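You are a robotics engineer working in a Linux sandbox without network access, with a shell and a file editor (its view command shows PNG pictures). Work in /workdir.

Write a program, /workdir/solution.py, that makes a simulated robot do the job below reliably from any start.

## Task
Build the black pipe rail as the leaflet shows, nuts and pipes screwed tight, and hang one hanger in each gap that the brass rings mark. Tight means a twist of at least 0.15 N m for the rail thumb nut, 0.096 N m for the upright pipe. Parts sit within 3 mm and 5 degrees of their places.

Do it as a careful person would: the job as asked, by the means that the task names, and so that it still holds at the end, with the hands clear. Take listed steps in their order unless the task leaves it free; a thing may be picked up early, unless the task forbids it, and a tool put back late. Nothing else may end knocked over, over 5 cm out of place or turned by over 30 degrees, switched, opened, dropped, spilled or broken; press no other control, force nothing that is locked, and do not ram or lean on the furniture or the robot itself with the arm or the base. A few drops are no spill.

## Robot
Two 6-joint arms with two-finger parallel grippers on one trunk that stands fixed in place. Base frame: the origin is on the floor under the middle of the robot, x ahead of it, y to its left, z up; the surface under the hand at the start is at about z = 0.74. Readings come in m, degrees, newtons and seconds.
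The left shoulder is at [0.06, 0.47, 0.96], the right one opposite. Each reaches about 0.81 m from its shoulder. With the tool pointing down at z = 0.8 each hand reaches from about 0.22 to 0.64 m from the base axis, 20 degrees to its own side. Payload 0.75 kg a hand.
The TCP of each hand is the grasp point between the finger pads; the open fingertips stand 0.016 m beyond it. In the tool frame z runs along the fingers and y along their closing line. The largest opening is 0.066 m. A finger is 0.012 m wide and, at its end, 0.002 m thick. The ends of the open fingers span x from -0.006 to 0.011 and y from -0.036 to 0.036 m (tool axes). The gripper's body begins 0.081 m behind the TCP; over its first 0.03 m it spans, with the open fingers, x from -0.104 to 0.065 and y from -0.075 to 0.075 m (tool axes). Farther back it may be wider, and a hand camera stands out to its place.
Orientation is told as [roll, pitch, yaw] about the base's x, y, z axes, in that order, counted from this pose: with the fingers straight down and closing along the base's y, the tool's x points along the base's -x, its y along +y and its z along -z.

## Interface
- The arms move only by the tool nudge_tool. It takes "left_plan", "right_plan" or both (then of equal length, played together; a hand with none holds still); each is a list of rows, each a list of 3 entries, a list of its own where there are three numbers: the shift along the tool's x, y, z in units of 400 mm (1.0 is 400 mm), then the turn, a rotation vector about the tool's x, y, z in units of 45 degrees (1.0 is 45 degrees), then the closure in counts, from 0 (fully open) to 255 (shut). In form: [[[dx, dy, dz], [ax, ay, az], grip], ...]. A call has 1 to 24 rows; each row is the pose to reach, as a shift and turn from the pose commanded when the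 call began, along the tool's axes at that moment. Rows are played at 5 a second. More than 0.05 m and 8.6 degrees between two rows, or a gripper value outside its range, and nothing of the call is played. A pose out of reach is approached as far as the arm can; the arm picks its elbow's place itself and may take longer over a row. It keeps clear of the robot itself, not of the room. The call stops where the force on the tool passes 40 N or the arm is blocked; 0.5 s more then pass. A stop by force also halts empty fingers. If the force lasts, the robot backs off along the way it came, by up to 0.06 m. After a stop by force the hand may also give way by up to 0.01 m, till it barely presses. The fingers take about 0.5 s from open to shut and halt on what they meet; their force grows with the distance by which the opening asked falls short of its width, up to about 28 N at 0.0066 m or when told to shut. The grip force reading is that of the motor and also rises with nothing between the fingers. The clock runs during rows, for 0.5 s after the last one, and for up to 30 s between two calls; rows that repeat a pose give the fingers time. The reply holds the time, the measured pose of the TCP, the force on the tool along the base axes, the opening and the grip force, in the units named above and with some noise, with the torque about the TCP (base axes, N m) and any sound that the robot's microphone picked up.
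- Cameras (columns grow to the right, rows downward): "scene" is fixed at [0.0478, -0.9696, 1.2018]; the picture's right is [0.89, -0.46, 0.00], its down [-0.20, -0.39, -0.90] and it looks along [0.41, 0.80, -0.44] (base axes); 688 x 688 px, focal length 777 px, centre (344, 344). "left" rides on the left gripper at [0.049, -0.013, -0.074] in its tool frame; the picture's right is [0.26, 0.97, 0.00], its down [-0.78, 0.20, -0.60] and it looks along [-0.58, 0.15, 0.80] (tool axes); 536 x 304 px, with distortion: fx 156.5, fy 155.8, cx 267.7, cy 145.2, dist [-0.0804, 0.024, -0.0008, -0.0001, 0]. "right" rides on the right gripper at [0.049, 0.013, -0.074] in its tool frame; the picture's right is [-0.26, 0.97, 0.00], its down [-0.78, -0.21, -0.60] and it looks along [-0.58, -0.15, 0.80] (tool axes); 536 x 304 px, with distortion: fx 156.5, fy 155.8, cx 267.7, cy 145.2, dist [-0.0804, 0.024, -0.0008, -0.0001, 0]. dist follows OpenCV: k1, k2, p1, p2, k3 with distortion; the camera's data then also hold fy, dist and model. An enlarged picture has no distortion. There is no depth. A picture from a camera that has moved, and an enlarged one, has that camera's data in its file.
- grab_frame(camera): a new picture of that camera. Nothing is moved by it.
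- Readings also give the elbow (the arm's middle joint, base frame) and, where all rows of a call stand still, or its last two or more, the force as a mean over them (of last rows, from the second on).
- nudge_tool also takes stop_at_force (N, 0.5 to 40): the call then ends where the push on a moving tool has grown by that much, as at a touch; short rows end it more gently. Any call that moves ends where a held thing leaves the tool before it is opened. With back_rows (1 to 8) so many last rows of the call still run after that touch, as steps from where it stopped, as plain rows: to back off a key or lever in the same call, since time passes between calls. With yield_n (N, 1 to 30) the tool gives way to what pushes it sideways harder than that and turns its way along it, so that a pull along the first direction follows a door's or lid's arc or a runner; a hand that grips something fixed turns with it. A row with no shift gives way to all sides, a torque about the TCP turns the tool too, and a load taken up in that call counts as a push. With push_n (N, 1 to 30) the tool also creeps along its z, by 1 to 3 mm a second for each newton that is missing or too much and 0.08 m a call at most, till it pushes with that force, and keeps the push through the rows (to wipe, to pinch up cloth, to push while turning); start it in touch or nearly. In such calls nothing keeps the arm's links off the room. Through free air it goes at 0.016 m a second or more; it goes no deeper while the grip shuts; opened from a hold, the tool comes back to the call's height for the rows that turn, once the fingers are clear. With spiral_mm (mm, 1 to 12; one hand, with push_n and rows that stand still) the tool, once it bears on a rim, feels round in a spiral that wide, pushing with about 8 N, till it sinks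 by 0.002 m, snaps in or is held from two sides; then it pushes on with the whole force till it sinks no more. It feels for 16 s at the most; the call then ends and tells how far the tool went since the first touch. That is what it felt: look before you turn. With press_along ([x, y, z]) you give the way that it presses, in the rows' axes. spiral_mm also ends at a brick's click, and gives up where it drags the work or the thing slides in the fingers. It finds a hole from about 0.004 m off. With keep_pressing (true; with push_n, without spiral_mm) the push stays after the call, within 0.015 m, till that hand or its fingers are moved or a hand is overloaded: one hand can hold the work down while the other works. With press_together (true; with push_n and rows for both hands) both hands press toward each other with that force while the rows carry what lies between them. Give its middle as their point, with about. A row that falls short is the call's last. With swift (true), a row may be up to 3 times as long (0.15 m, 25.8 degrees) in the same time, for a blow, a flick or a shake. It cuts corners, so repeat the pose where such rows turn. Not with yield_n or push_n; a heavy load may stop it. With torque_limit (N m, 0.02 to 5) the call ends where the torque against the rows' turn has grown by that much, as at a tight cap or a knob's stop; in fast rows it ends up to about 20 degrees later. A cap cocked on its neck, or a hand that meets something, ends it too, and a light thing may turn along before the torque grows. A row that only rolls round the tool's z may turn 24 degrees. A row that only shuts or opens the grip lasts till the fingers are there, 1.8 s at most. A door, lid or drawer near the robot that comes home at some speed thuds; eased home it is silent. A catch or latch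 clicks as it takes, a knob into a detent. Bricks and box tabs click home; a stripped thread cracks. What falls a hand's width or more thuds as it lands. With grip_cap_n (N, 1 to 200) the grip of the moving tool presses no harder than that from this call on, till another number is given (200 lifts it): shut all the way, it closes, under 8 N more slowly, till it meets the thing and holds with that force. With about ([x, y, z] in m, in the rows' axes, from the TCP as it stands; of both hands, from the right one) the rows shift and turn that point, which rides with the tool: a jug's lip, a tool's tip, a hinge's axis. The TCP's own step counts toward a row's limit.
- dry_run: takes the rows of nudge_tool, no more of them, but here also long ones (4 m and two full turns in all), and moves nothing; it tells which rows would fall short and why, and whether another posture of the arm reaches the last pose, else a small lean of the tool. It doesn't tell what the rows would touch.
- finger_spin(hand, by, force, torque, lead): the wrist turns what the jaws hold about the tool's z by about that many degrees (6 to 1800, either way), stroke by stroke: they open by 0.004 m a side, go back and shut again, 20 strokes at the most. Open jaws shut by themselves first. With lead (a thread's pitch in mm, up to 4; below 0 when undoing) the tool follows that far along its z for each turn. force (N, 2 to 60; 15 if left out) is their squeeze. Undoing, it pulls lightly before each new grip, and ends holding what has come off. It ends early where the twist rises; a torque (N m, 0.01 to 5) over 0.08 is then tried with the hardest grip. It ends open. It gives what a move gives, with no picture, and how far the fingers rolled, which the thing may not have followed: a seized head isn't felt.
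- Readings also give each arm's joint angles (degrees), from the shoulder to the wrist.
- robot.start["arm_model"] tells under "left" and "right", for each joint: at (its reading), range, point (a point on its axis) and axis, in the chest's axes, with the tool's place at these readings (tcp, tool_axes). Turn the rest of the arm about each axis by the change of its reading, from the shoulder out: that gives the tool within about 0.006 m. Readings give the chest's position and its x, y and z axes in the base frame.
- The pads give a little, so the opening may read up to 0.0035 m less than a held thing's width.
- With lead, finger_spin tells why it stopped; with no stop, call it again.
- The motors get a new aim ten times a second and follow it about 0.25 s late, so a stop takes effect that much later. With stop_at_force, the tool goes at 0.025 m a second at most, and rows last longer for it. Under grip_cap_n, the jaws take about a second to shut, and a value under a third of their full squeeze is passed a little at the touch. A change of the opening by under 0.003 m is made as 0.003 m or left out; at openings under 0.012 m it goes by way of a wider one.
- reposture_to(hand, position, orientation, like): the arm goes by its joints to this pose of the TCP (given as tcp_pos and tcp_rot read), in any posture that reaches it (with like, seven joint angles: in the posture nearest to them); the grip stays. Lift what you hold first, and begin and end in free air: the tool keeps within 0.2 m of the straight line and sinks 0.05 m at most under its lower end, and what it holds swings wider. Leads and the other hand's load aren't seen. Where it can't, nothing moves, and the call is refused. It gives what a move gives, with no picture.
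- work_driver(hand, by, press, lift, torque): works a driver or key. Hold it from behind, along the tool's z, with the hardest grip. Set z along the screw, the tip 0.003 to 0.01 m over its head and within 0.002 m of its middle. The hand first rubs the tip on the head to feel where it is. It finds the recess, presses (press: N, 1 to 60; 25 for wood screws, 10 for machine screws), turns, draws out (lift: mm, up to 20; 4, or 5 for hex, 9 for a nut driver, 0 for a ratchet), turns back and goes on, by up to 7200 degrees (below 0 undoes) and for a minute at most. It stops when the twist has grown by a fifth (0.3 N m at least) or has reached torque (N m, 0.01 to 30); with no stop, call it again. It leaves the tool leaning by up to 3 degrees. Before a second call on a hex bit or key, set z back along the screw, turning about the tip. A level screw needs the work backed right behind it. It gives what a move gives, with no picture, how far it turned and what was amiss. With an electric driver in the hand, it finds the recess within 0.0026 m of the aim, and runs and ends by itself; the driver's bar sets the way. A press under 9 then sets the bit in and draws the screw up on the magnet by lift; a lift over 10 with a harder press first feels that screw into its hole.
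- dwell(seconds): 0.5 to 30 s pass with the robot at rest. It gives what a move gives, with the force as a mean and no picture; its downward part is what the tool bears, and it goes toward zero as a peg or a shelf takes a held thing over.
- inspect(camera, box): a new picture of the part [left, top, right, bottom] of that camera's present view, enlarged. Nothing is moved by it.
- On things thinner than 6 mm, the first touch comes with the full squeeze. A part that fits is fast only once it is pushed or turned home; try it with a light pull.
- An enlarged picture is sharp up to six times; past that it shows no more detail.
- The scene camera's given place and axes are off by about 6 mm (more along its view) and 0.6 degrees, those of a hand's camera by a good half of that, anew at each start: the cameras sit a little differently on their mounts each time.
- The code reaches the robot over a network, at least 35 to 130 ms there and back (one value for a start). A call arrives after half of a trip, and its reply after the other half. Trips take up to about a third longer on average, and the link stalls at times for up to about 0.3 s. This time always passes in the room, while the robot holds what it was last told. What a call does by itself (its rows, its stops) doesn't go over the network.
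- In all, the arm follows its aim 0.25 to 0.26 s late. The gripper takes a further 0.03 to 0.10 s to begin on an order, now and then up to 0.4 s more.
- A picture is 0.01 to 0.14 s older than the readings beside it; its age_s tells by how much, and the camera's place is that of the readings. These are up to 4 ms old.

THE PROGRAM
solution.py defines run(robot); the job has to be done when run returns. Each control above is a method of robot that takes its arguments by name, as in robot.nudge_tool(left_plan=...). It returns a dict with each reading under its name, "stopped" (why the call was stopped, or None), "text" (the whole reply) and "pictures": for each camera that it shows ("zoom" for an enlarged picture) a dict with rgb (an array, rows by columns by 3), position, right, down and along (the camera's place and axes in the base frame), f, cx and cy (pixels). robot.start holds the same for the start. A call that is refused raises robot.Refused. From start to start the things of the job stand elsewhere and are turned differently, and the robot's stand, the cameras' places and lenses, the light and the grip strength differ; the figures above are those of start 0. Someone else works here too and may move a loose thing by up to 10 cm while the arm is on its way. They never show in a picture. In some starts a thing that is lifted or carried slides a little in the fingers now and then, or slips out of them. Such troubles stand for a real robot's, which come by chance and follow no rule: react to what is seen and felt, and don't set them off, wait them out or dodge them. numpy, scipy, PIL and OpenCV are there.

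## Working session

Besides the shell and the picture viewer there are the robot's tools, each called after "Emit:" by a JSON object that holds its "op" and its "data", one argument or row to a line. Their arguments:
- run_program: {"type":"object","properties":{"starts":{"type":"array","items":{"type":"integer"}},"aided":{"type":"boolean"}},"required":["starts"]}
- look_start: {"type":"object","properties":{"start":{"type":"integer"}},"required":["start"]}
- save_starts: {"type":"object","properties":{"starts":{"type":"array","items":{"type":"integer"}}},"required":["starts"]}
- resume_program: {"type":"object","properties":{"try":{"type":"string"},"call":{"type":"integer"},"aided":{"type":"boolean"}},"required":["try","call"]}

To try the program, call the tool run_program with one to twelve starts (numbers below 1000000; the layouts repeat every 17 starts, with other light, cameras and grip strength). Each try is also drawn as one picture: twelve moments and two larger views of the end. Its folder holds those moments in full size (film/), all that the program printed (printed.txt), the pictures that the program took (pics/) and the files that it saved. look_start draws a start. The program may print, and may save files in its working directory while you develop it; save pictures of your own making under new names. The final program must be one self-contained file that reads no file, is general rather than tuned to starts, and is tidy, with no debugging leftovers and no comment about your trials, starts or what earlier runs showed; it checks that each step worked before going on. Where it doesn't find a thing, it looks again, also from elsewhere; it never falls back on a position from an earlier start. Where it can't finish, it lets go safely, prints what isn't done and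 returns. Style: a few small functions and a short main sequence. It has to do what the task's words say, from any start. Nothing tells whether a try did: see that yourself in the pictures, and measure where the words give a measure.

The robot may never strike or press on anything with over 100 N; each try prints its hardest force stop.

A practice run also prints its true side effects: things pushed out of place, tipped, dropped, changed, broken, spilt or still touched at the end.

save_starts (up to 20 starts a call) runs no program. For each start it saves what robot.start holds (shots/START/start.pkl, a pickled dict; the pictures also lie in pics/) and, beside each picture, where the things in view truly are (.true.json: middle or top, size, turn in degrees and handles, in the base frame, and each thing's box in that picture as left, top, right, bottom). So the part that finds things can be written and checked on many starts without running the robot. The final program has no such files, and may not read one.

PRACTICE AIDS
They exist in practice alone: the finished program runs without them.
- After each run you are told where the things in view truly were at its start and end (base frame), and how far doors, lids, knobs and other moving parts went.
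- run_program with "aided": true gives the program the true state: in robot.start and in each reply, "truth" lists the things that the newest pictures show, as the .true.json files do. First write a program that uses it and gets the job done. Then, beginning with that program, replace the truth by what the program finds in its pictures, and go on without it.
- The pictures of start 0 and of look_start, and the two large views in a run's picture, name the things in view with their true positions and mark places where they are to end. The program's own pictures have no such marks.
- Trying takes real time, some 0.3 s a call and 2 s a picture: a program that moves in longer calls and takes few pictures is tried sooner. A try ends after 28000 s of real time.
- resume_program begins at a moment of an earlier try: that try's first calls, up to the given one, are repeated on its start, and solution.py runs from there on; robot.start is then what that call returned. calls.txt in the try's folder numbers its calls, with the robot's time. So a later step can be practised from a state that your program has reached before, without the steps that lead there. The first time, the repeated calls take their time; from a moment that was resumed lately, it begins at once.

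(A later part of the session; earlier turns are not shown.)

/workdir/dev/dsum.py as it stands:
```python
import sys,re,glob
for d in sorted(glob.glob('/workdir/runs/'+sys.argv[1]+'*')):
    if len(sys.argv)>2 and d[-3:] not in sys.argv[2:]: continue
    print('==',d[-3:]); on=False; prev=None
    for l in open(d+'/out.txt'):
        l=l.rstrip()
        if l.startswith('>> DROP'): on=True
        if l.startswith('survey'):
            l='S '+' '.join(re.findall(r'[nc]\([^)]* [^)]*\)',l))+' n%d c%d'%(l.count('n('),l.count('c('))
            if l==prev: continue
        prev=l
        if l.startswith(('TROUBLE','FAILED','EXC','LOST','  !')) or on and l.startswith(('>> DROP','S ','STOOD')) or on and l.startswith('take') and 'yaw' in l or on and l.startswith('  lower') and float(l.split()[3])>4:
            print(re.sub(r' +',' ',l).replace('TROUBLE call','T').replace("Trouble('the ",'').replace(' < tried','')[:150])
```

```bash
cd /workdir/dev; cat task.py
```

```text
from drag import *

# ---------------------------------------------------------------- taking and placing with the right hand; heights are in mm

SAFE = 0.97
PLATFORM = np.array([(0.19, y, z) for y in np.arange(-0.7, 0.7, 0.01) for z in (0.78, 0.83)])
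SMALL = "nut", "collar"

# How a part is held: the fingertips' height on it and their offset, its width, the opening, and the hand's turns.
# How it goes in: its turns, its holes, the heights over its place of the rim and of letting go, and the twist that it needs.
Handling = namedtuple("Handling", "tips aside width opening grips turns holes rim lowest torque")
HANDLING = {"flange": Handling(7, -2.5, 27.5, 36, (0, 180), (0, 180), [(0, STUD, 0), (0, -STUD, 0)], 21, -1, 0),
            "nut": Handling(8, -1, 23, 36, ROUND, ROUND, [(0, 0, 0)], 16, 8, 0.15),
            "pipe": Handling(120, -2.5, 16.5, 54, ROUND, ROUND, [(0, 0, 0)], 11, 4, 0.096),
            "collar": Handling(8, -2.5, 24.5, 38, ROUND, ROUND, [(0, 0, 0)], 139, 45, 0),
            "brace": Handling(-6, 10, 43.5, 60, (0, 180), (0, 180), [(POST, 0, 0), (-POST, 0, 0)], 119, -1, 0)}
def R(a,b): return (to_vector(inv(a)@b)*np.repeat([1e3,1/DEG],3)).round(1)  #D


class Job:
    """The two arms and what is known of the work: the base's pose, what is built on it, and what lies about."""

    def __init__(self, robot):
        self.right, self.left = Arm(robot, "right"), Arm(robot, "left")
        self.base, self.built = pose(0.42, -0.15, TABLE + BOARD, yaw=90), BASE
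        self.needed = 2 * ["flange", "nut", "nut", "pipe", "collar"] + ["brace"]
        self.things, self.clutter, self.edge = [], None, None
        self.anchor, self.across, self.next_hanger, self.retrying = None, None, None, False

    def obstacles(self):
        loose = [apply(T, SHAPES[name].points()) for name, T in self.things]
        return np.concatenate(loose + [apply(self.base, self.built.points()), PLATFORM])

    def known(self):
        return join([self.built.at(self.base)] + [SHAPES[name].at(T) for name, T in self.things])

    def screen(self):
        """What is built, in the right tool's frame."""
        return self.built.at(inv(self.right.tool) @ self.base)

    def close_up(self, look, guess):
        name, rest, _ = look.parts[0]
        return self.right.look(apply(guess @ rest, SHAPES[name].points()), 15 * MM, self.screen())

    def loose(self, name):
        return [T for thing, T in self.things if thing == name]

    def missing(self):
        return Counter(self.needed) - Counter(name for name, _ in self.things)

    def add(self, pictures, look, guess):
        """Adds the part that the pictures show at the spot to the things, unless it is a piece of something known."""
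        share, name, T = identify(pictures, look, guess)
        for k,p in enumerate(pictures): SEEN(self.right,p,SHAPES[name],T,share,k+1-len(pictures))  #D
        if share > look.least and not inside(self.known(), name, T):
            self.things = [thing for thing in self.things if not inside(SHAPES[name].at(T), *thing)] + [(name, T)]


def survey(job, turn):
    """Looks at all that the right hand can reach and adds the standing parts to the things. Gives the pictures."""
    arm, pictures = job.right, []
    for x, y, yaw in SURVEY:
        arm.travel(arm.drawn_in(hand_pose(x, y, 1.02, yaw + turn, -15)), 1.02)
        pictures.append(arm.look())
        for look in STANDING if job.needed else []:
            for guess in unknown_spots(pictures[-1], look, job.base, job.known):
                job.add([job.close_up(look, guess)], look, guess)
    return pictures


def search_fallen(job, pictures):
    """Looks from two sides at each spot of the pictures that may be a missing part."""
    arm = job.right
    for look in FALLEN:
        tried = [(0, 0)]
        for guess in (guess for picture in pictures for guess in unknown_spots(picture, look, job.base, job.known)):
            if not any(name in job.missing() for name, _, _ in look.parts):
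                break
            if norm(tried - guess[:2, 3], axis=1).min() > 0.01:
                tried.append(guess[:2, 3])
                views = []
                for aside in -0.06, 0.06:
                    arm.travel(arm.drawn_in(hand_pose(max(guess[0, 3], 0.27), guess[1, 3] + aside, 0.98, 0, -15)), 0.98)
                    views.append(job.close_up(look, guess))
                job.add(views, look, guess)


def look_round(job):
    """Finds the loose parts, from other sides too if some are missing."""
    job.things, pictures = [], []
    for turn in 0, 40, -40:
        pictures += survey(job, turn)
        search_fallen(job, pictures[-len(SURVEY):])
        print('survey',' '.join('%s(%d,%d%s)'%(n[0],*T[:2,3]*1e3,' %.1f'%T[2,2] if T[2,2]<.98 else '') for n,T in sorted(job.things,key=lambda t:t[0])))  #D
        if not job.missing():
            break
    job.clutter, job.edge = clutter(pictures, job.base)


def pinch(tips, yaw, aside, tilt=0):
    """The tool's pose in a part's frame with the fingertips at this height, tilted about the pads."""
    return hand_pose(0, 0, (tips + 7) * MM, yaw, tilt) @ pose(aside * MM, 0, -9 * MM)


def best_of(arm, tools, opening, points, favour=0):
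    """The index of the tool's pose that is within reach, clear of the points and the robot, and tilts and turns the wrist least."""
    hand = fingers(opening * MM) + PALM + CAMERA

    def merit(tool):
        if any(arm.angles_for(above(tool, mm)) is None for mm in (-3, 0, 40)):
            return -np.inf
        wrist = abs(arm.reaching(tool)[5])
        return min(hand.distance(apply(inv(tool), points)), 0.012) - 0.2 * tool[2, 2] - 2e-5 * wrist - 0.01 * (wrist > 165)
    for k in np.argsort(-np.array([merit(tool) for tool in tools]) - favour):
        if arm.clears_body(tools[k]):
            return k
    raise Trouble("the hand does not get there")


def lower(arm, goal, push=9):
    """Steps straight down to the goal, or until something holds the hand up. Gives how many mm it fell short."""
    free, leading, owed = arm.force[2], np.array([0, 1, 1, 0, 1, 0]), 0
    left = (arm.tool[2, 3] - goal[2, 3]) / MM
    l0=left  #D
    while left > 0.5 and owed < push and arm.force[2] - free < push:
        aim = max(left - 3.5, -0.5)
        arm.step(above(goal, aim), leading)
        left, leading = (arm.tool[2, 3] - goal[2, 3]) / MM, 1
        owed = 0.9 * owed + left - aim
    print('  lower %.1f left %.1f owed %.1f dF %.1f'%(l0,left,owed,arm.force[2]-free),arm.miss(goal).round(1))  #D
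    return left


def holding(arm):
    """Whether the hand still holds its load."""
    if arm.load and abs(arm.gap / MM - arm.load.width) > 3:
        arm.load = None
    return bool(arm.load)


def seize(arm, name, T, hand, width):
    """Shuts the fingers on the part at T, which they centre, and lifts it. The hand is the tool's intended pose on the part."""
    off = to_vector(inv(T @ hand) @ arm.tool) * (1, 0, 1, 0, 1, 0)
    gap = arm.grip(0)
    arm.load = Load(name, inv(hand @ from_vector(off)), gap if 0.75 * width < gap < width else width, arm.tool)
    arm.move(above(arm.tool, 40), 10 * MM)
    if not holding(arm):
        raise Trouble(f"the {name} is not in the hand")


def let_go(arm, opening, rise):
    arm.load = None
    arm.grip(opening, leading=0)
    arm.move(arm.drawn_in(above(arm.tool, rise)), 15 * MM)


def upright(T):
    return T[2, 2] > 0.7


def grip_point(name, T):
    """A level pose at the point of the part where the pads go. Its x runs toward the top of a part that has fallen."""
    if not upright(T):
        return pose(*middle_of(name, T), yaw=np.arctan2(T[1, 2], T[0, 2]) / DEG)
    lowest = (TRAY_RIM if name in SMALL else TRAY) - T[2, 3]
    return pose(*apply(T, (0, 0, max(HANDLING[name].tips * MM, lowest) + 7 * MM)), yaw=yaw_of(T))


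def grips(name, T, turning):
    """The tool's poses about the grip point, and how much each is favoured. For turning a part, the hand leans toward its top."""
    how, lies = HANDLING[name], abs(T[2, 2]) < 0.7
    yaws = how.grips if upright(T) or name in SMALL else (0, 180)
    ways = [(yaw, tilt, -0.006 * lies * abs(np.sin(2 * yaw * DEG))) for yaw in yaws for tilt in (0, 12, -12, 22, -22, 35, -35)]
    if turning:
        for yaw in ROUND if not lies else [0] if name == "nut" else [0, 180]:
            ways += [(yaw, -35, 0.046), (yaw + 180, 35, 0.046)]
    return [pinch(-7, yaw, how.aside, tilt) for yaw, tilt, _ in ways], [favour for _, _, favour in ways]


def take(job, name, seen):
    """Picks up the part that was seen at this pose."""
    arm, how, shape, point = job.right, HANDLING[name], SHAPES[name], grip_point(name, seen)
    job.things = [thing for thing in job.things if thing[1] is not seen]
    hands, favour = grips(name, seen, not upright(seen) and aboard(job.base, seen))
    hand = hands[best_of(arm, [point @ hand for hand in hands], how.opening, job.obstacles(), favour)]
    over = (apply(seen, shape.points())[:, 2].max() - point[2, 3]) / MM + 9
    arm.grip(how.opening)
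    arm.travel(above(point @ hand, over + 25), SAFE)
    turns = (0,) if abs(seen[2, 2]) > 0.7 and how.grips is ROUND else (-4, 0, 4)
    T, share = sight(arm, shape, seen, load=job.screen(), turns=turns, spread=(5, 5, 3, 2, 2, 4), pivot=point)
    print('take',name,(T[:3,3]*1e3).round(1),R(seen,T),'%.2f'%share,'tilt %.0f'%(np.arccos(-.99999*hand[2,2])/DEG),'' if upright(T) else 'yaw %.0f'%yaw_of(hand@DOWN))  #D
    if share < (0.45 if upright(seen) else 0.35):
        raise Trouble(f"the {name} is no longer where it was")
    point = grip_point(name, T)
    arm.arrive(above(point @ hand, over), (1, 2, 1))
    if lower(arm, point @ hand) > 3:
        arm.grip(how.width + 4, leading=0)
        if lower(arm, point @ hand, 6) > (9 if name in SMALL else 6):
            raise Trouble(f"the fingers do not get round the {name}")
    if upright(T):
        T = point @ pose(z=-norm((point - T)[:3, 3]))
    elif name != "nut" and T[:3, 2] @ arm.tool[:3, 2] > 0:
        T = T @ pose(z=shape.points()[:, 2].max(), roll=180)
    seize(arm, name, T, inv(T) @ point @ hand, how.width)


def in_hand(arm):
    """Learns how the load truly sits in the hand; it may have slid, swung or turned between the pads."""
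    if not holding(arm):
        raise Trouble("the part has left the hand")
    shape = SHAPES[arm.load.name]
    points = apply(arm.load.held, shape.points())
    points = points[points[:, 0] < 0.04]
    far = norm(points, axis=1)
    details = [points] if far.max() < 0.08 else [points[far < 0.05], points[far > far.max() - 0.04]]
    pictures = [arm.look(apply(arm.tool, some), 8 * MM) for some in details]
    T, share, pads = None, -1, arm.tool @ pose(z=12 * MM, roll=90)
    for span, swing, enough in (6, 1, 0.75), ((5, 24, 0), 1, 0.45), (6, 3, 0):
        turns = swing * np.linspace(-12, 12, 2 * swing * int(far.max() / 0.006) + 1)
        found = fit(pictures, shape, arm.tool @ arm.load.held, span, turns, (2, 2, 1, 0.5, 1, 2), pads)
        T, share = found if found[1] > share + 0.08 else (T, share)
        if share > enough:
            break
    if arm.load.name == "flange":
        turned_to, more = fit(pictures, shape, T, 0, range(-24, 25, 2), (1, 1, 1, 1, 1, 2))
        print('   flange',R(T,turned_to)[5],'%.2f %.2f'%(share,more))  #D
        T = turned_to if more > share + 0.04 else T
    for k,p in enumerate(pictures): SEEN(arm,p,shape,T,share,k+1-len(pictures))  #D
    d=R(arm.tool @ arm.load.held,T); (abs(d).max()>.8 or share<.6) and print('  inhand',d,'%.2f'%share,arm.gap)  #D
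    if share > 0.35:
        arm.load = arm.load._replace(held=inv(arm.tool) @ T)


def tool_for(arm, T):
    """The tool's pose that has the load at T."""
    return T @ inv(arm.load.held)


def carry(job, goal):
    """Takes the load to the tool's goal, no higher than it takes for it and the hand to clear what stands near the way."""
    arm, points, heights = job.right, job.obstacles(), []
    off = cdist(points[:, :2], np.linspace(arm.tool[:2, 3], goal[:2, 3], 30)).min(1)
    for body in apply(arm.load.held, SHAPES[arm.load.name].points()), [(-0.104, 0, -0.081), (0.075, 0, -0.062)]:
        swept = np.concatenate([body @ T[:3, :3].T for T in (arm.tool, goal)])
        near = off < norm(swept[:, :2], axis=1).max() + 0.04
        heights.append(points[near, 2].max(initial=0.785) - swept[:, 2].min() + 0.02)
    arm.travel(goal, max(heights))


def turned_to_suit(job, place, turns):
    """The place on the base, turned in the way that suits the loaded hand best."""
    arm, how = job.right, HANDLING[job.right.load.name]
    places = [place @ pose(yaw=yaw) for yaw in turns]
    tools = [tool_for(arm, above(job.base @ T, how.lowest * (place[2, 3] > 0.01))) for T in places]
    return places[best_of(arm, tools, how.opening, job.obstacles())]


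def set_down(job):
    """Sets the load on a free spot of the base: as near to upright as the hand can lean there, else lying across it."""
    in_hand(job.right)
    arm, (name, held, _, home), points = job.right, job.right.load, job.obstacles()
    up, lean = held[:3, 2] if abs(held[2, 2]) > 0.5 else home[2, :3], 42 if name in SMALL else 65
    tools = [hand_pose(0, 0, 0, yaw, np.clip(np.arctan2(-up[0], -up[2]) / DEG, -lean, lean)) for yaw in ROUND]
    tools = [tool for tool in tools if abs((tool @ held)[:3, 2] @ job.base[:3, 0]) < 0.25]
    spots = apply(job.base, [(x, y, 0) for x in (0, -0.05, 0.05) for y in (-0.03, 0.03)])
    spot = spots[cdist(spots[:, :2], points[:, :2]).min(1).round(3).argmax()]
    bodies = [apply(tool @ held, SHAPES[name].points()) for tool in tools]
    tools = [pose(*spot - (*body[:, :2].mean(0), body[:, 2].min())) @ tool for body, tool in zip(bodies, tools)]
    inward = [0.01 * (tool @ held)[:2, 2] @ unit(arm.pivots[0, :2] - spot[:2]) for tool in tools]
    goal = tools[best_of(arm, tools, HANDLING[name].opening, points, inward)]
    carry(job, above(goal, 25))
    arm.arrive(above(goal, 6), (3, 2, 2))
    lower(arm, above(goal, -2), 6)
    let_go(arm, HANDLING[name].opening, 45)
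    look_round(job)


def fetch(job, name):
    """Takes a loose part from above. One that has fallen or stands awkwardly is brought onto the base and stood up there first."""
    for _ in range(6):
        if not job.loose(name):
            break
        take(job, name, max(job.loose(name), key=lambda T: 2 * upright(T) + aboard(job.base, T) + T[1, 3]))
        if job.right.load.held[2, 2] < -0.97:
            return
        set_down(job)
    raise Trouble(f"no standing {name} is to be seen")


# ---------------------------------------------------------------- sliding the base to where the arms reach it

def hindrances(job):
    """The clutter, in which small parts count little: they can ride on the base."""
    job.clutter[beyond_box(cells_in(job.base), 0.34, 0.14) < 0] = 0
    cells = job.clutter.copy()
    for name, T in job.things:
        if name in SMALL:
            cells[norm(cells_in(T), axis=-1) < 0.02] *= 0.1
    return cells


def in_the_way(job, path):
    """The small parts that the base would meet along the path, or that would roll off it."""
    return [(name, T) for name, T in job.things
            if name in SMALL and not (upright(T) and aboard(job.base, T)) and any(aboard(base, T, 0.025) for base in path)]


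def slide(job, handles, misplaced):
    """Pulls the base by the handles until it is placed well enough."""
    arm, reach = job.right, 0.58
    for _ in range(20):
        plan = plan_slide(hindrances(job), job.base, handles.points, arm.pivots[0, :2], reach, misplaced)
        print('base',job.base[:2,3].round(3),round(yaw_of(job.base)),'off %.3f'%misplaced(np.array([[*job.base[:2,3],yaw_of(job.base)]]))[0],'plan',''.join(str(norm(handles.points-m[:2],axis=1).argmin()) for m in plan))  #D
        if not len(plan):
            return
        path = first_pull(job.base, plan, handles.trail)
        if in_the_way(job, path):
            take(job, *max(in_the_way(job, path), key=lambda thing: aboard(job.base, thing[1])))
            set_down(job)
            continue
        if not pull(arm, handles.holds(arm, path, plan[0, :2]), handles.opening):
            reach = max(reach - 0.015, 0.535)
        before, job.base = job.base, find_base(arm, job.built, path[-1])
        job.things = [(name, job.base @ inv(before) @ T if aboard(before, T) else T) for name, T in job.things]
    raise Trouble("the base does not come to its place")


def slide_to_right_hand(job):
    slide(job, STUDS, lambda places: overreach(places, job.right, [(POST, 0), (-POST, 0)], 0.545, (-3, 22), job.edge))
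    job.base = job.anchor = job.base @ pose(yaw=180 * (job.base[0, 0] < 0))


def slide_to_left_hand(job):
    wrists = [(0.081, 0.174), (-0.081, 0.174)]
    look_round(job)
    slide(job, BRACE_ENDS, lambda places: overreach(places, job.left, wrists, 0.565, (8, 25), job.edge))


# ---------------------------------------------------------------- building with the right hand

VIEWS = [(-0.04, 0.04), (-0.04, -0.06)], [(0, 0)]
BRACE_VIEWS = (-0.06, 0.14), (-0.06, -0.11)


def picture_of_end(job, screen):
    """A picture of the end of the work that the right camera faces; the screen, in the tool's frame, hides some of it."""
    arm, points = job.right, job.built.points()
    end = np.sign(apply(inv(job.base) @ arm.tool, (-0.05, 0, 0))[0])
    return arm.look(apply(job.base, points[end * points[:, 0] > 0.08]), 15 * MM, screen)


def refit_base(job, pictures, place):
    """Learns the base's pose anew from pictures taken near the place."""
    for span, turns in (10, (-2, 0, 2)), (35, range(-9, 10, 3)):
        T, share = fit(pictures, job.built, job.base, span, turns, (5, 5, 1.5, 0.2, 0.2, 2), job.base @ place)
        for k,p in enumerate(pictures): SEEN(job.right,p,job.built,T,share,k+1-len(pictures))  #D
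        d=R(job.base@place,T@place); (abs(d).max()>1 or share<.6) and print('  post',d,'%.2f'%share)  #D
        if share > 0.55:
            break
    if share < 0.45:
        raise Trouble("the base is not where it was")
    job.base = level(T)


def depth(job, place):
    """How far the higher hole of the held part is past its rim."""
    arm, how = job.right, HANDLING[job.right.load.name]
    off = inv(job.base @ place) @ arm.tool @ arm.load.held
    return how.rim - apply(off, how.holes)[:, 2].max() / MM if norm(off[:2, 3]) < 4.5 * MM else -np.inf


def enter(job, place, views):
    """Looks at the place from these sides, then brings the held part a little way past the rim; on the rim, it feels for the hole."""
    arm, name = job.right, job.right.load.name
    rim, pictures = HANDLING[name].rim, []
    for aside in views:
        view = arm.drawn_in(tool_for(arm, above(job.base @ place, rim + 25)) @ pose(*aside))
        arm.move(view) if pictures else carry(job, view)
        pictures.append(picture_of_end(job, SHAPES[name].at(arm.load.held)))
    in_hand(arm)
    refit_base(job, pictures, place)
    arm.arrive(tool_for(arm, above(job.base @ place, rim + 1.5)))
    print('  at',R(job.base@place,arm.tool@arm.load.held))  #D
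    if lower(arm, tool_for(arm, above(job.base @ place, rim - 7))) > 3.5 and name not in ("pipe", "brace"):
        arm.play([arm.angles + arm.slack] * 2, may_stop=True, push_n=8, spiral_mm=4)
        refit_base(job, [picture_of_end(job, SHAPES[name].at(arm.load.held))], place)
        print('  spiral',R(job.base@place,arm.tool@arm.load.held),arm.force)  #D


def sink(job, place, jams):
    """Levels and lowers the part that has entered. Where it jams, it is eased up, to go on along another line."""
    arm = job.right
    goal = above(job.base @ place, HANDLING[arm.load.name].lowest)
    if jams:
        goal[:2, 3] += turned(np.array([0.7 * MM * (jams > 1), 0]), 137 * jams)
    else:
        goal[:2, 3] = (arm.tool @ arm.load.held)[:2, 3]
    if lower(arm, tool_for(arm, goal)) > 3.5:
        arm.move(above(arm.tool, 14), 5 * MM)
        arm.move(above(arm.tool, -4), 5 * MM)


def put(job, name, place):
    """Fetches a part, unless it is in the hand, and lowers it to its place. Gives the pose at which it is held there."""
    arm, how = job.right, HANDLING[name]
    if not holding(arm):
        fetch(job, name)
    place, jams = turned_to_suit(job, place, how.turns), 0
    for k in range(10):
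        if depth(job, place) < 3.5:
            enter(job, place, BRACE_VIEWS if name == "brace" else VIEWS[k % 2])
        else:
            sink(job, place, jams)
            jams += 1
        in_hand(arm)
        print('  in',R(job.base@place,arm.tool@arm.load.held))  #D
        if depth(job, place) > min(how.rim - how.lowest - 3.5, 40 if jams > 5 else np.inf):
            return level(arm.tool @ arm.load.held)
    raise Trouble(f"the {name} does not go in")


def regrip(arm, name, T, wrist):
    """Lets go of the part near T, turns the wrist back above it, and takes it anew on the wrist's axis. Gives its pose."""
    how = HANDLING[name]
    let_go(arm, how.opening, 24)
    arm.roll(wrist - arm.reaching(level(arm.tool @ DOWN) @ DOWN, arm.angles)[5], torque_limit=0.4)
    T, share = sight(arm, SHAPES[name], T, 7, spread=(1.5, 1.5, 2, 0.5, 0.5, 0.1))
    if share < 0.5:
        raise Trouble(f"the {name} is not where it was left")
    goal = pose(*T[:3, 3], yaw=yaw_of(arm.tool @ DOWN)) @ pinch(max(how.tips, 16), 0, 0)
    arm.arrive(goal, (0.9, 1.1, 1))
    print('  regrip %.2f'%share,arm.miss(goal).round(1),end='')  #D
    if abs(arm.grip(0) - how.width) > 3:
        raise Trouble(f"the fingers missed the {name}")
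    return level(T)


def wring(arm, steps):
    """Turns on in small steps while the fingers slip, but not till they walk off. Gives the second highest twist."""
    arm.step(above(arm.tool, -1), leading=0)
    start, gap, twists = arm.tool[:2, 3], arm.gap, []
    while len(twists) < 2 or len(twists) < steps and norm(arm.tool[:2, 3] - start) < 2 * MM and arm.gap > gap - 1 * MM:
        arm.roll(6)
        twists.append(arm.twist)
    print(twists,end='')  #D
    return sorted(twists)[-2]


def screw(job, name, T, place):
    """Turns the part at T in, stroke by stroke, until it takes well over its twist. Nuts are drawn toward where the base should stay."""
    arm, running, peaks, wrist = job.right, [], [], -165
    T[2, 3] = min(T[2, 3], (job.base @ place)[2, 3] + THREAD)
    for _ in range(24):
        T = regrip(arm, name, T, wrist)
        print((inv(job.base@place)@T)[:3,3].round(4)*1e3,end=' ')  #D
        if not peaks:
            drift = (T - job.anchor @ place)[:2, 3] * (name == "nut" and len(running) > 0)
            arm.step(pose(*-unit(drift) * min(norm(drift), 4 * MM), -2 * MM) @ arm.tool, leading=0)
        if peaks or arm.roll(120 - arm.angles[5], 14, torque_limit=0.06):
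            peak = wring(arm, 4 if peaks else 6) - np.mean(running + [0.13])
            peaks = peaks + [peak] if peak > 0.05 else []
        else:
            running.append(arm.twist)
            print('free',arm.twist,end='')  #D
        print()  #D
        T[:2, 3] = arm.tool[:2, 3]
        if len(peaks) > 3 or len(peaks) > 1 and max(peaks) > 1.3 * HANDLING[name].torque:
            return
        crosswise = arm.angles[5] + yaw_of(inv(job.base) @ arm.tool @ DOWN) - 105
        wrist = (crosswise + 165) % 180 - 165 if peaks else -165
    raise Trouble(f"the {name} does not get tight")


def part_at(job, name, place):
    """Looks from above for a part on its place. Gives its pose, or None."""
    arm = job.right
    refit_base(job, [picture_of_end(job, SHAPES[name].at(inv(arm.tool) @ job.base @ place))], place)
    T, share = sight(arm, SHAPES[name], job.base @ place, 4, load=job.screen(), spread=(1, 1, 3, 3, 3, 2))
    print(name,R(job.base@place,T),'%.2f'%share,'drift',R(job.anchor,job.base)[[0,1,5]])  #D
    return T if share > 0.45 else None


def seated(job, place, T):
    off = to_vector(inv(job.base @ place) @ T)
    return norm(off[:2]) < 3 * MM and abs(off[2]) < 4 * MM and norm(off[3:5]) < 5 * DEG


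def fit_part(job, name, place):
    """Puts a part on its place on the base, screws it tight if it has a thread, and checks it."""
    arm, how, T = job.right, HANDLING[name], None
    clear = max(how.rim - how.lowest - how.tips + 15, 45)
    elsewhere = [T for T in job.loose(name) if norm((T - job.base @ place)[:2, 3]) > 0.015]
    if not holding(arm) and len(elsewhere) < job.needed.count(name):
        views = [above(job.base @ place @ pinch(how.tips, yaw, 0), how.lowest + clear) for yaw in how.grips]
        arm.travel(views[best_of(arm, views, OPEN, job.obstacles())], SAFE)
        T = part_at(job, name, place)
    if T is not None:
        job.things = [thing for thing in job.things if norm(thing[1][:2, 3] - T[:2, 3]) > 0.015]
        if not how.torque and not seated(job, place, T):
            take(job, name, T)
    if T is None or arm.load:
        T = put(job, name, place)
    if how.torque:
        screw(job, name, T, place)
    let_go(arm, how.width + 5 if name == "flange" else how.opening, clear)
    T = part_at(job, name, place)
    if T is None or not seated(job, place, T):
        raise Trouble(f"the {name} does not sit on its place")
    job.built += SHAPES[name].at(place)
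    job.needed.remove(name)
```

```bash
cd /workdir/dev; cat main.py go.py; cat off.py t44.py t45.py
```

```text
from left import *

# ---------------------------------------------------------------- the whole job


def calibrate_right(job):
    job.left.move(REST["left"])
    job.base = calibrate(job.right, BASE, find_base(job.right, BASE, job.base))
    look_round(job)


def withdraw(arm):
    """Frees the hand from the work and takes it to its rest, with its load if it has one."""
    if not holding(arm):
        arm.grip(arm.gap / MM + 10, leading=0)
        arm.move(arm.drawn_in(backed(arm.tool, 45)), 15 * MM)
    arm.travel(REST[arm.side], 1.05)
    if not arm.load:
        arm.grip(OPEN)


def put_back(arm):
    arm.travel(above(arm.load.home, 30), 1.05)
    arm.arrive(above(arm.load.home, 20), (1, 2, 2))
    lower(arm, arm.load.home)
    arm.load = None


def recover(job, afresh):
    """Takes stock after a step has failed; to begin afresh, the hands put their loads back."""
    for arm in job.left, job.right:
        if holding(arm) and afresh:
            put_back(arm)
        withdraw(arm)
    if not job.right.load:
        job.base, job.next_hanger = find_base(job.right, job.built, job.base), None
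        if job.needed and job.clutter is not None:
            look_round(job)


def attempt(job, step, *details):
    """Tries a step several times. Tells whether it worked."""
    for k in range(6):
        job.retrying = k > 0
        try:
            if job.retrying:
                recover(job, k > 1)
            step(job, *details)
            return True
        except (Trouble, job.right.robot.Refused) as trouble:
            print("Trouble:", trouble)
    return False


def clear_hands(job):
    for arm in job.left, job.right:
        if holding(arm):
            put_back(arm)
        withdraw(arm)


ENDS = POST, -POST
STEPS = [("finding the base", calibrate_right),
         ("sliding the base within the right hand's reach", slide_to_right_hand),
         *[("a flange", fit_part, "flange", pose(x, 0, SEAT)) for x in ENDS],
         *[("a thumb nut", fit_part, "nut", pose(x, y, SEAT + 5 * MM)) for x in ENDS for y in (STUD, -STUD)],
         *[("a pipe", fit_part, "pipe", pose(x, 0, SEAT + 6 * MM)) for x in ENDS],
         *[("a collar", fit_part, "collar", pose(x, 0, SEAT + 17 * MM)) for x in ENDS],
         ("the brace", fit_part, "brace", pose(z=SEAT + 37 * MM)),
         ("sliding the base within the left hand's reach", slide_to_left_hand),
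         ("finding the base with the left camera", calibrate_left),
         ("the top rail", fit_rail),
         *[("a hanger", hang, x) for x in GAPS],
         ("the last check of the top rail", straighten_rail)]


def run(robot):
    job, steps = Job(robot), list(STEPS)
    while steps and attempt(job, *steps[0][1:]):
        steps.pop(0)
    try:
        clear_hands(job)
    except (Trouble, robot.Refused) as trouble:
        print("The hands are not clear:", trouble)
    print("Not done: " + ", ".join(step[0] for step in steps) if steps else "Done.")
from exp import wrap, say
from rec import keep, restore
import main
from main import *
def go(robot,run=None,k=0,last=99,tries=3):
    if run: job=restore(robot,run,'%02d'%(k-1)); job.right.note(robot.start); job.left.note(robot.start)
    else: job=Job(robot)
    for i in range(k,min(last+1,len(STEPS))):
        name,f,*args=STEPS[i]; print('>>',i,name)
        for n in range(tries):
            job.retrying=n>0
            try:
                if n: recover(job,n>1)
                f(job,*args); break
            except (Trouble,robot.Refused) as e:
                import traceback
                print('TROUBLE call',robot.n,repr(e),' < '.join(f.name for f in traceback.extract_tb(e.__traceback__)[:0:-1]))
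        else: print('FAILED',i,name); return
        keep(job,'%02d'%i)
    if last>=len(STEPS)-1: clear_hands(job)
    print('DONE')


def inject(counts):
    """dev: lets loads fall in mid-carry"""
    import task
    real=task.carry; counts=Counter(counts); import os; rng=np.random.default_rng(int(os.getcwd().split('start')[-1]))
    def carry(job,goal):
        a=job.right; name=a.load.name
        if counts[name]>0 and a.load.held[2,2]<-.9 and job.anchor is not None and norm((goal-a.tool)[:2,3])>.1:
            counts[name]-=1; move=a.move; share=rng.uniform(.2,.8)
            def broken(g,step=30*MM):
                if norm((g-a.tool)[:2,3])<.08: return move(g,step)
                path=a.path_to(g,step); a.move=move; k=int(len(path)*share); a.follow(path[:k+1]); a.closure=60; a.follow(path[k+1:k+3]); print('INJECTED',name,(a.tool[:3,3]*1e3).round()); raise Trouble('dropped')
            a.move=broken
        try: return real(job,goal)
        finally: a.__dict__.pop('move',None)
    task.carry=carry


def drops(robot,n=4):
    """dev: after the slide, drops small parts in awkward places and fetches them again"""
    import os,traceback; no=int(os.getcwd().split('start')[-1]); rng=np.random.default_rng(no); job=Job(robot); a=job.right
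    def tried(f,*args,tries=4):
        for k in range(tries):
            try:
                if k: recover(job,k>1)
                f(job,*args); return True
            except (Trouble,robot.Refused) as e: print('TROUBLE call',robot.n,repr(e),' < '.join(f.name for f in traceback.extract_tb(e.__traceback__)[:0:-1]))
    for i in range(4):
        print('>>',i)
        if not tried(*STEPS[i][1:]): print('FAILED',i); return
        keep(job,'%02d'%i)
    for i in range(n):
        name='collar' if i==2 else 'nut'
        if not tried(fetch,name): print('FAILED fetch'); return
        side=np.sign(apply(inv(job.base),(0.4,-0.6,0))[1]); spot=apply(job.base,(rng.uniform(-.09,.08),side*rng.uniform(.05,.115),0))
        yaw=rng.uniform(-60,60); tilt=rng.choice([-1,1])*rng.uniform(25,55); h=rng.uniform(.03,.07)
        G=hand_pose(*spot[:2],.775+h,yaw,tilt)
        if a.angles_for(G) is None or not a.clears_body(G): G=hand_pose(*spot[:2],.775+h,yaw,abs(tilt))
        try: carry(job,G)
        except Trouble as e: print(e)
        a.load=None; a.grip(40); print('>> DROP',i,name,(a.tool[:3,3]*1e3).round(),'base',job.base[:2,3].round(3)); recover(job,False)
        for k in range(3):
            fallen=[(m,T) for m,T in job.things if not upright(T)]
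            if not fallen and not job.missing(): break
            # only the dropped one counts as loose
            loose=job.loose
            def only(m): 
                L=Job.loose(job,m); F=[T for T in L if not upright(T)]
                return F or ([] if m in job.missing() else L)
            job.loose=only
            ok=tried(fetch,name); del job.loose
            if not ok: print('LOST',i); return
            print('STOOD',i,robot.n); set_down(job)
        keep(job,'d%d'%i)
    print('DONE')
"""offline: pictures of a run by call number"""
import pickle,glob,json,cv2,numpy as np
from main import *
import rec
class Off:
    def __init__(s,run,state):
        s.d='/workdir/runs/'+run; s.L=pickle.load(open(s.d+'/log.pkl','rb')); s.job=pickle.load(open(f'{s.d}/state_{state}.pkl','rb'))
        s.z=sorted(glob.glob(s.d+'/pics/*zoom*.png'),key=lambda f:int(f.split('/')[-1].split('_')[0])); s.ins=[k for k,l in enumerate(s.L) if l[0]=='inspect']
    def pic(s,k,side='right',load=Shape()):
        arm=getattr(s.job,side); j=max(i for i in range(k) if side+'_tcp_pos' in s.L[i][2] and s.L[i][0]!='inspect'); arm.note(s.L[j][2]); arm.still=True
        f=s.z[s.ins.index(k)]; shot=json.load(open(f[:-4]+'.json')); shot['rgb']=cv2.imread(f)[...,::-1].copy()
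        class R:
            def inspect(self,**kw): return {'pictures':{'zoom':shot}}
        arm.robot=R(); return arm.look(load=load)
from off import *
import re
D=[]
for d in sorted(glob.glob('/workdir/runs/057*')+glob.glob('/workdir/runs/054_start1[789][245]')):
    st=sorted(glob.glob(d+'/state_0[0-3].pkl'))
    if len(st)<4: continue
    run=d.split('/')[-1]; o=Off(run,'03'); job=o.job
    F=[[float(s) for s in re.sub(r'[\[\]]',' ',l).split()] for l in open(d+'/fits.txt')]
    seen=[]
    for a,b in zip(F,F[1:]):
        if a[1] in(128,136) and a[1:]==b[1:] and b[0]==a[0]+1 and b[0]>job.right.robot if isinstance(job.right.robot,int) else True:
            if not(a[1] in(128,136) and a[1:]==b[1:] and b[0]==a[0]+1): continue
            if sum(norm(np.array(a[2:4])-s)<15 for s in seen)>=2: continue
            ks=[k for k in o.ins if k<=b[0]][-2:]
            if len(ks)<2 or ks[1]-ks[0]==1: continue
            seen.append(np.array(a[2:4])); P=[]
            for k in ks:
                o.pic(k); P.append(o.pic(k,load=job.screen()))
            for p in P: p.tensor=None
            D.append((run[-3:],ks[1],np.array(a[2:5])/1e3,a[5],P,job.base))
print(len(D),[(d[0],d[1]) for d in D]); pickle.dump(D,open('/workdir/tmp/fallen.pkl','wb'))
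from off import *
from dbg import sheet
D=pickle.load(open('/workdir/tmp/fallen.pkl','rb')); ims=[]
for run,k,c,s,P,base in D[::3][:16]:
    p=P[1]; rgb=cv2.GaussianBlur(p.rgb.astype(np.float32),(0,0),1.5)+4; y=(rgb[...,1]-rgb[...,2])/(rgb[...,1]+rgb[...,2])
    u,v=p.pixels(c+[0,0,.005]).astype(int); h=int(.03*p.f/norm(p.camera[:3,3]-c))
    crop=lambda im:cv2.resize(cv2.getRectSubPix(im,(2*h,2*h),(float(u),float(v))),(160,160))
    a=crop(p.rgb).copy(); cv2.putText(a,f'{run} {k}',(2,12),0,.4,(255,0,255))
    ims+=[a,crop(cv2.applyColorMap(np.clip(y*400,0,255).astype(np.uint8)//20*20,cv2.COLORMAP_JET)[...,::-1].copy())]
sheet(ims,8)
```

```bash
cd /workdir; python dev/dsum.py 057 209 212 213 2>&1 | cut -c1-220 | tail -120
```

```text
S n4 c2
>> DROP 1 nut [ 427. -282. 836.] base [ 0.39 -0.19]
S n3 c2
S n(573,-226 0.4) n4 c2
take nut [ 574.8 -227.1 749.3] [ 3.9 -1. -0. 0.3 -1.1 -0.1] 0.70 tilt 0 yaw 0
S n(386,-146 0.4) n4 c2
take nut [ 385.9 -146.5 767.6] [ 1.2 -0.3 -0.3 0.2 -0.2 -0.1] 0.70 tilt 35 yaw 0
S n4 c2
STOOD 1 1052
S n4 c2
>> DROP 2 collar [ 457. -239. 835.] base [ 0.39 -0.19]
S n4 c2
>> DROP 3 nut [ 314. -241. 823.] base [ 0.39 -0.19]
S n4 c2
>> DROP 4 nut [ 337. -281. 829.] base [ 0.39 -0.19]
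S n(261,-283 -1.0) n4 c2
take nut [ 262.2 -283. 761.2] [ 0.4 -0.4 1.1 1.1 -0.9 0. ] 0.56 tilt 0 yaw 150
 lower 23.7 left 11.7 owed 5.5 dF 24.0 [ 1.4 11.7 0.6]
 lower 12.0 left 11.9 owed 3.4 dF 7.9 [ 2.3 11.9 0.7]
T 1428 fingers do not get round the nut') take < fetch
S n(261,-283 -1.0) n4 c2
take nut [ 262.2 -283. 761.7] [ 0.8 -0.6 0.6 0.1 -1.1 0. ] 0.59 tilt 0 yaw 105
 lower 21.2 left 10.9 owed 3.6 dF 21.5 [ 2.3 10.9 0.4]
 lower 11.4 left 11.3 owed 3.4 dF 9.0 [ 2.3 11.3 0.6]
T 1521 fingers do not get round the nut') take < fetch
S n(261,-283 -1.0) n4 c2
take nut [ 262.2 -283.2 761.3] [ 0.6 -0.3 0.3 0.1 -0.6 0. ] 0.59 tilt 0 yaw 135
 lower 20.7 left 11.8 owed 1.6 dF 10.0 [ 0.6 11.8 0.2]
 lower 11.6 left 11.6 owed 3.5 dF 9.5 [ 1.1 11.6 0.2]
T 1612 fingers do not get round the nut') take < fetch
S n(261,-283 -1.0) n4 c2
take nut [ 262.1 -283. 761.4] [ 0.5 -0.4 0.8 0.4 -1.4 0. ] 0.52 tilt 0 yaw 120
 lower 21.4 left 11.3 owed 3.9 dF 17.5 [ 1.6 11.3 0.5]
 lower 11.7 left 11.7 owed 3.5 dF 9.5 [ 3.6 11.7 0.7]
T 1710 fingers do not get round the nut') take < fetch
LOST 4
== 212
T 289 flange is no longer where it was') take < fetch < put < fit_part
>> DROP 0 nut [ 410. -267. 806.] base [ 0.4 -0.2]
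S n(399,-267 0.4) n4 c2
take nut [ 399.9 -266.5 767.3] [ 0.6 0.9 -0. 1. -1.2 -0.3] 0.77 tilt 35 yaw 0
S n4 c2
STOOD 0 624
S n4 c2
>> DROP 1 nut [ 482. -287. 836.] base [ 0.4 -0.2]
S n(389,-226 -1.0) n4 c2
take nut [ 390.7 -226.2 781.9] [ 0.8 -0.2 0.7 0.1 0.1 0. ] 0.48 tilt 35 yaw -30
S n(395,-149 0.4) n4 c2
take nut [ 395.9 -148.6 767.3] [-0.1 0.1 -0.8 0. -0.3 -0. ] 0.72 tilt 35 yaw 0
S n4 c2
STOOD 1 1014
S n4 c2
>> DROP 2 collar [ 483. -285. 823.] base [ 0.4 -0.2]
S n4 c2
>> DROP 3 nut [ 447. -274. 816.] base [ 0.4 -0.2]
S n(405,-319 -1.0) n4 c2
take nut [ 405.9 -319.1 759.5] [-0.1 -0.2 1. -1.4 -0.7 0. ] 0.69 tilt 0 yaw 60
S n(393,-178 -1.0) n4 c2
take nut [ 394.1 -178. 782.4] [ 0.4 -0.3 0.1 -0. -0.2 -0. ] 0.55 tilt 35 yaw -30
S n(389,-150 0.4) n4 c2
take nut [ 389.5 -149.4 767.4] [-0.1 -0. -0.7 0.1 -0.3 -0. ] 0.74 tilt 35 yaw 0
S n4 c2
STOOD 3 1609
S n4 c2
>> DROP 4 nut [ 386. -266. 809.] base [ 0.4 -0.2]
S n3 c2
T 1921 Trouble('no standing nut is to be seen') fetch
S n3 c2
T 2129 Trouble('no standing nut is to be seen') fetch
S n3 c2
T 2333 Trouble('no standing nut is to be seen') fetch
S n3 c2
T 2536 Trouble('no standing nut is to be seen') fetch
LOST 4
== 213
T 293 flange is no longer where it was') take < fetch < put < fit_part
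>> DROP 0 nut [ 410. -273. 835.] base [ 0.39 -0.18]
S n(401,-339 -1.0) n4 c2
take nut [ 402.6 -339.3 766.2] [ 0.6 -0.1 0.9 -0.1 0.4 -0. ] 0.53 tilt 0 yaw -120
S n4 c2
STOOD 0 630
S n4 c2
T 712 nut is no longer where it was') take < fetch
S n(387,-146 -1.0) n4 c2
>> DROP 1 nut [ 443. -230. 843.] base [ 0.39 -0.18]
S n(399,-285 0.4) n(387,-146 -1.0) n4 c2
take nut [ 387.7 -147.4 784.1] [ 0.7 0.5 0.8 0.2 -0.2 -0. ] 0.52 tilt 35 yaw 45
S n(388,-168 0.4) n(399,-285 0.4) n4 c2
take nut [ 388.3 -168.8 769.6] [ 1.2 -0.3 -0.6 0.1 -0.4 -0. ] 0.76 tilt 35 yaw 0
S n(399,-285 0.4) n4 c2
take nut [ 400.2 -285.7 748.4] [ 1.1 -0.8 -0.4 0.3 -0.2 -0.1] 0.57 tilt 0 yaw 30
S n(384,-195 0.4) n4 c2
take nut [ 385.1 -195.8 769.5] [ 1.4 0.2 -0.6 -0.1 -0.4 0. ] 0.71 tilt 35 yaw 0
 lower 8.1 left 5.3 owed 4.1 dF 12.9 [0.3 5.3 0.1]
S n4 c2
STOOD 1 1320
S n4 c2
S n4 c2
>> DROP 2 collar [ 436. -247. 818.] base [ 0.39 -0.18]
S c(494,-268 0.0) n4 c2
take collar [ 495. -268.8 754.2] [ 0.9 0.2 -0.6 0.2 0. 0. ] 0.91 tilt 0 yaw -150
 lower 21.9 left 16.0 owed 4.7 dF 14.1 [ 0.4 16. 0. ]
 lower 15.9 left 16.0 owed 6.8 dF 4.6 [ 3.2 16. 0.5]
T 1605 fingers do not get round the collar') take < fetch
S c(494,-266 -0.0) n4 c2
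take collar [ 495. -267.6 753.9] [ 1.8 0.7 -0.7 0.2 -0.4 0. ] 0.91 tilt 0 yaw -150
 lower 23.8 left 16.7 owed 3.5 dF 11.6 [ 0.5 16.7 0.1]
 lower 16.6 left 16.6 owed 6.7 dF 4.4 [ 2.6 16.6 0.6]
T 1702 fingers do not get round the collar') take < fetch
S c(495,-264 -0.0) n4 c2
take collar [ 495.3 -266.6 754.1] [ 0.8 2.1 -0.5 0.4 -0.9 0. ] 0.89 tilt 0 yaw -150
 lower 21.8 left 16.2 owed 4.8 dF 10.7 [ 1.4 16.2 0.3]
 lower 16.3 left 16.4 owed 6.7 dF 6.5 [ 2.4 16.4 0.4]
T 1799 fingers do not get round the collar') take < fetch
S c(494,-264 -0.0) n4 c2
take collar [ 495.4 -266.1 754.1] [ 2.7 0.9 -0.9 0.1 -0.4 0. ] 0.91 tilt 0 yaw -150
 lower 21.6 left 16.2 owed 5.0 dF 9.7 [ 0.7 16.2 0.2]
 lower 16.4 left 16.5 owed 6.7 dF 4.5 [ 3. 16.5 0.6]
T 1901 fingers do not get round the collar') take < fetch
LOST 2
```

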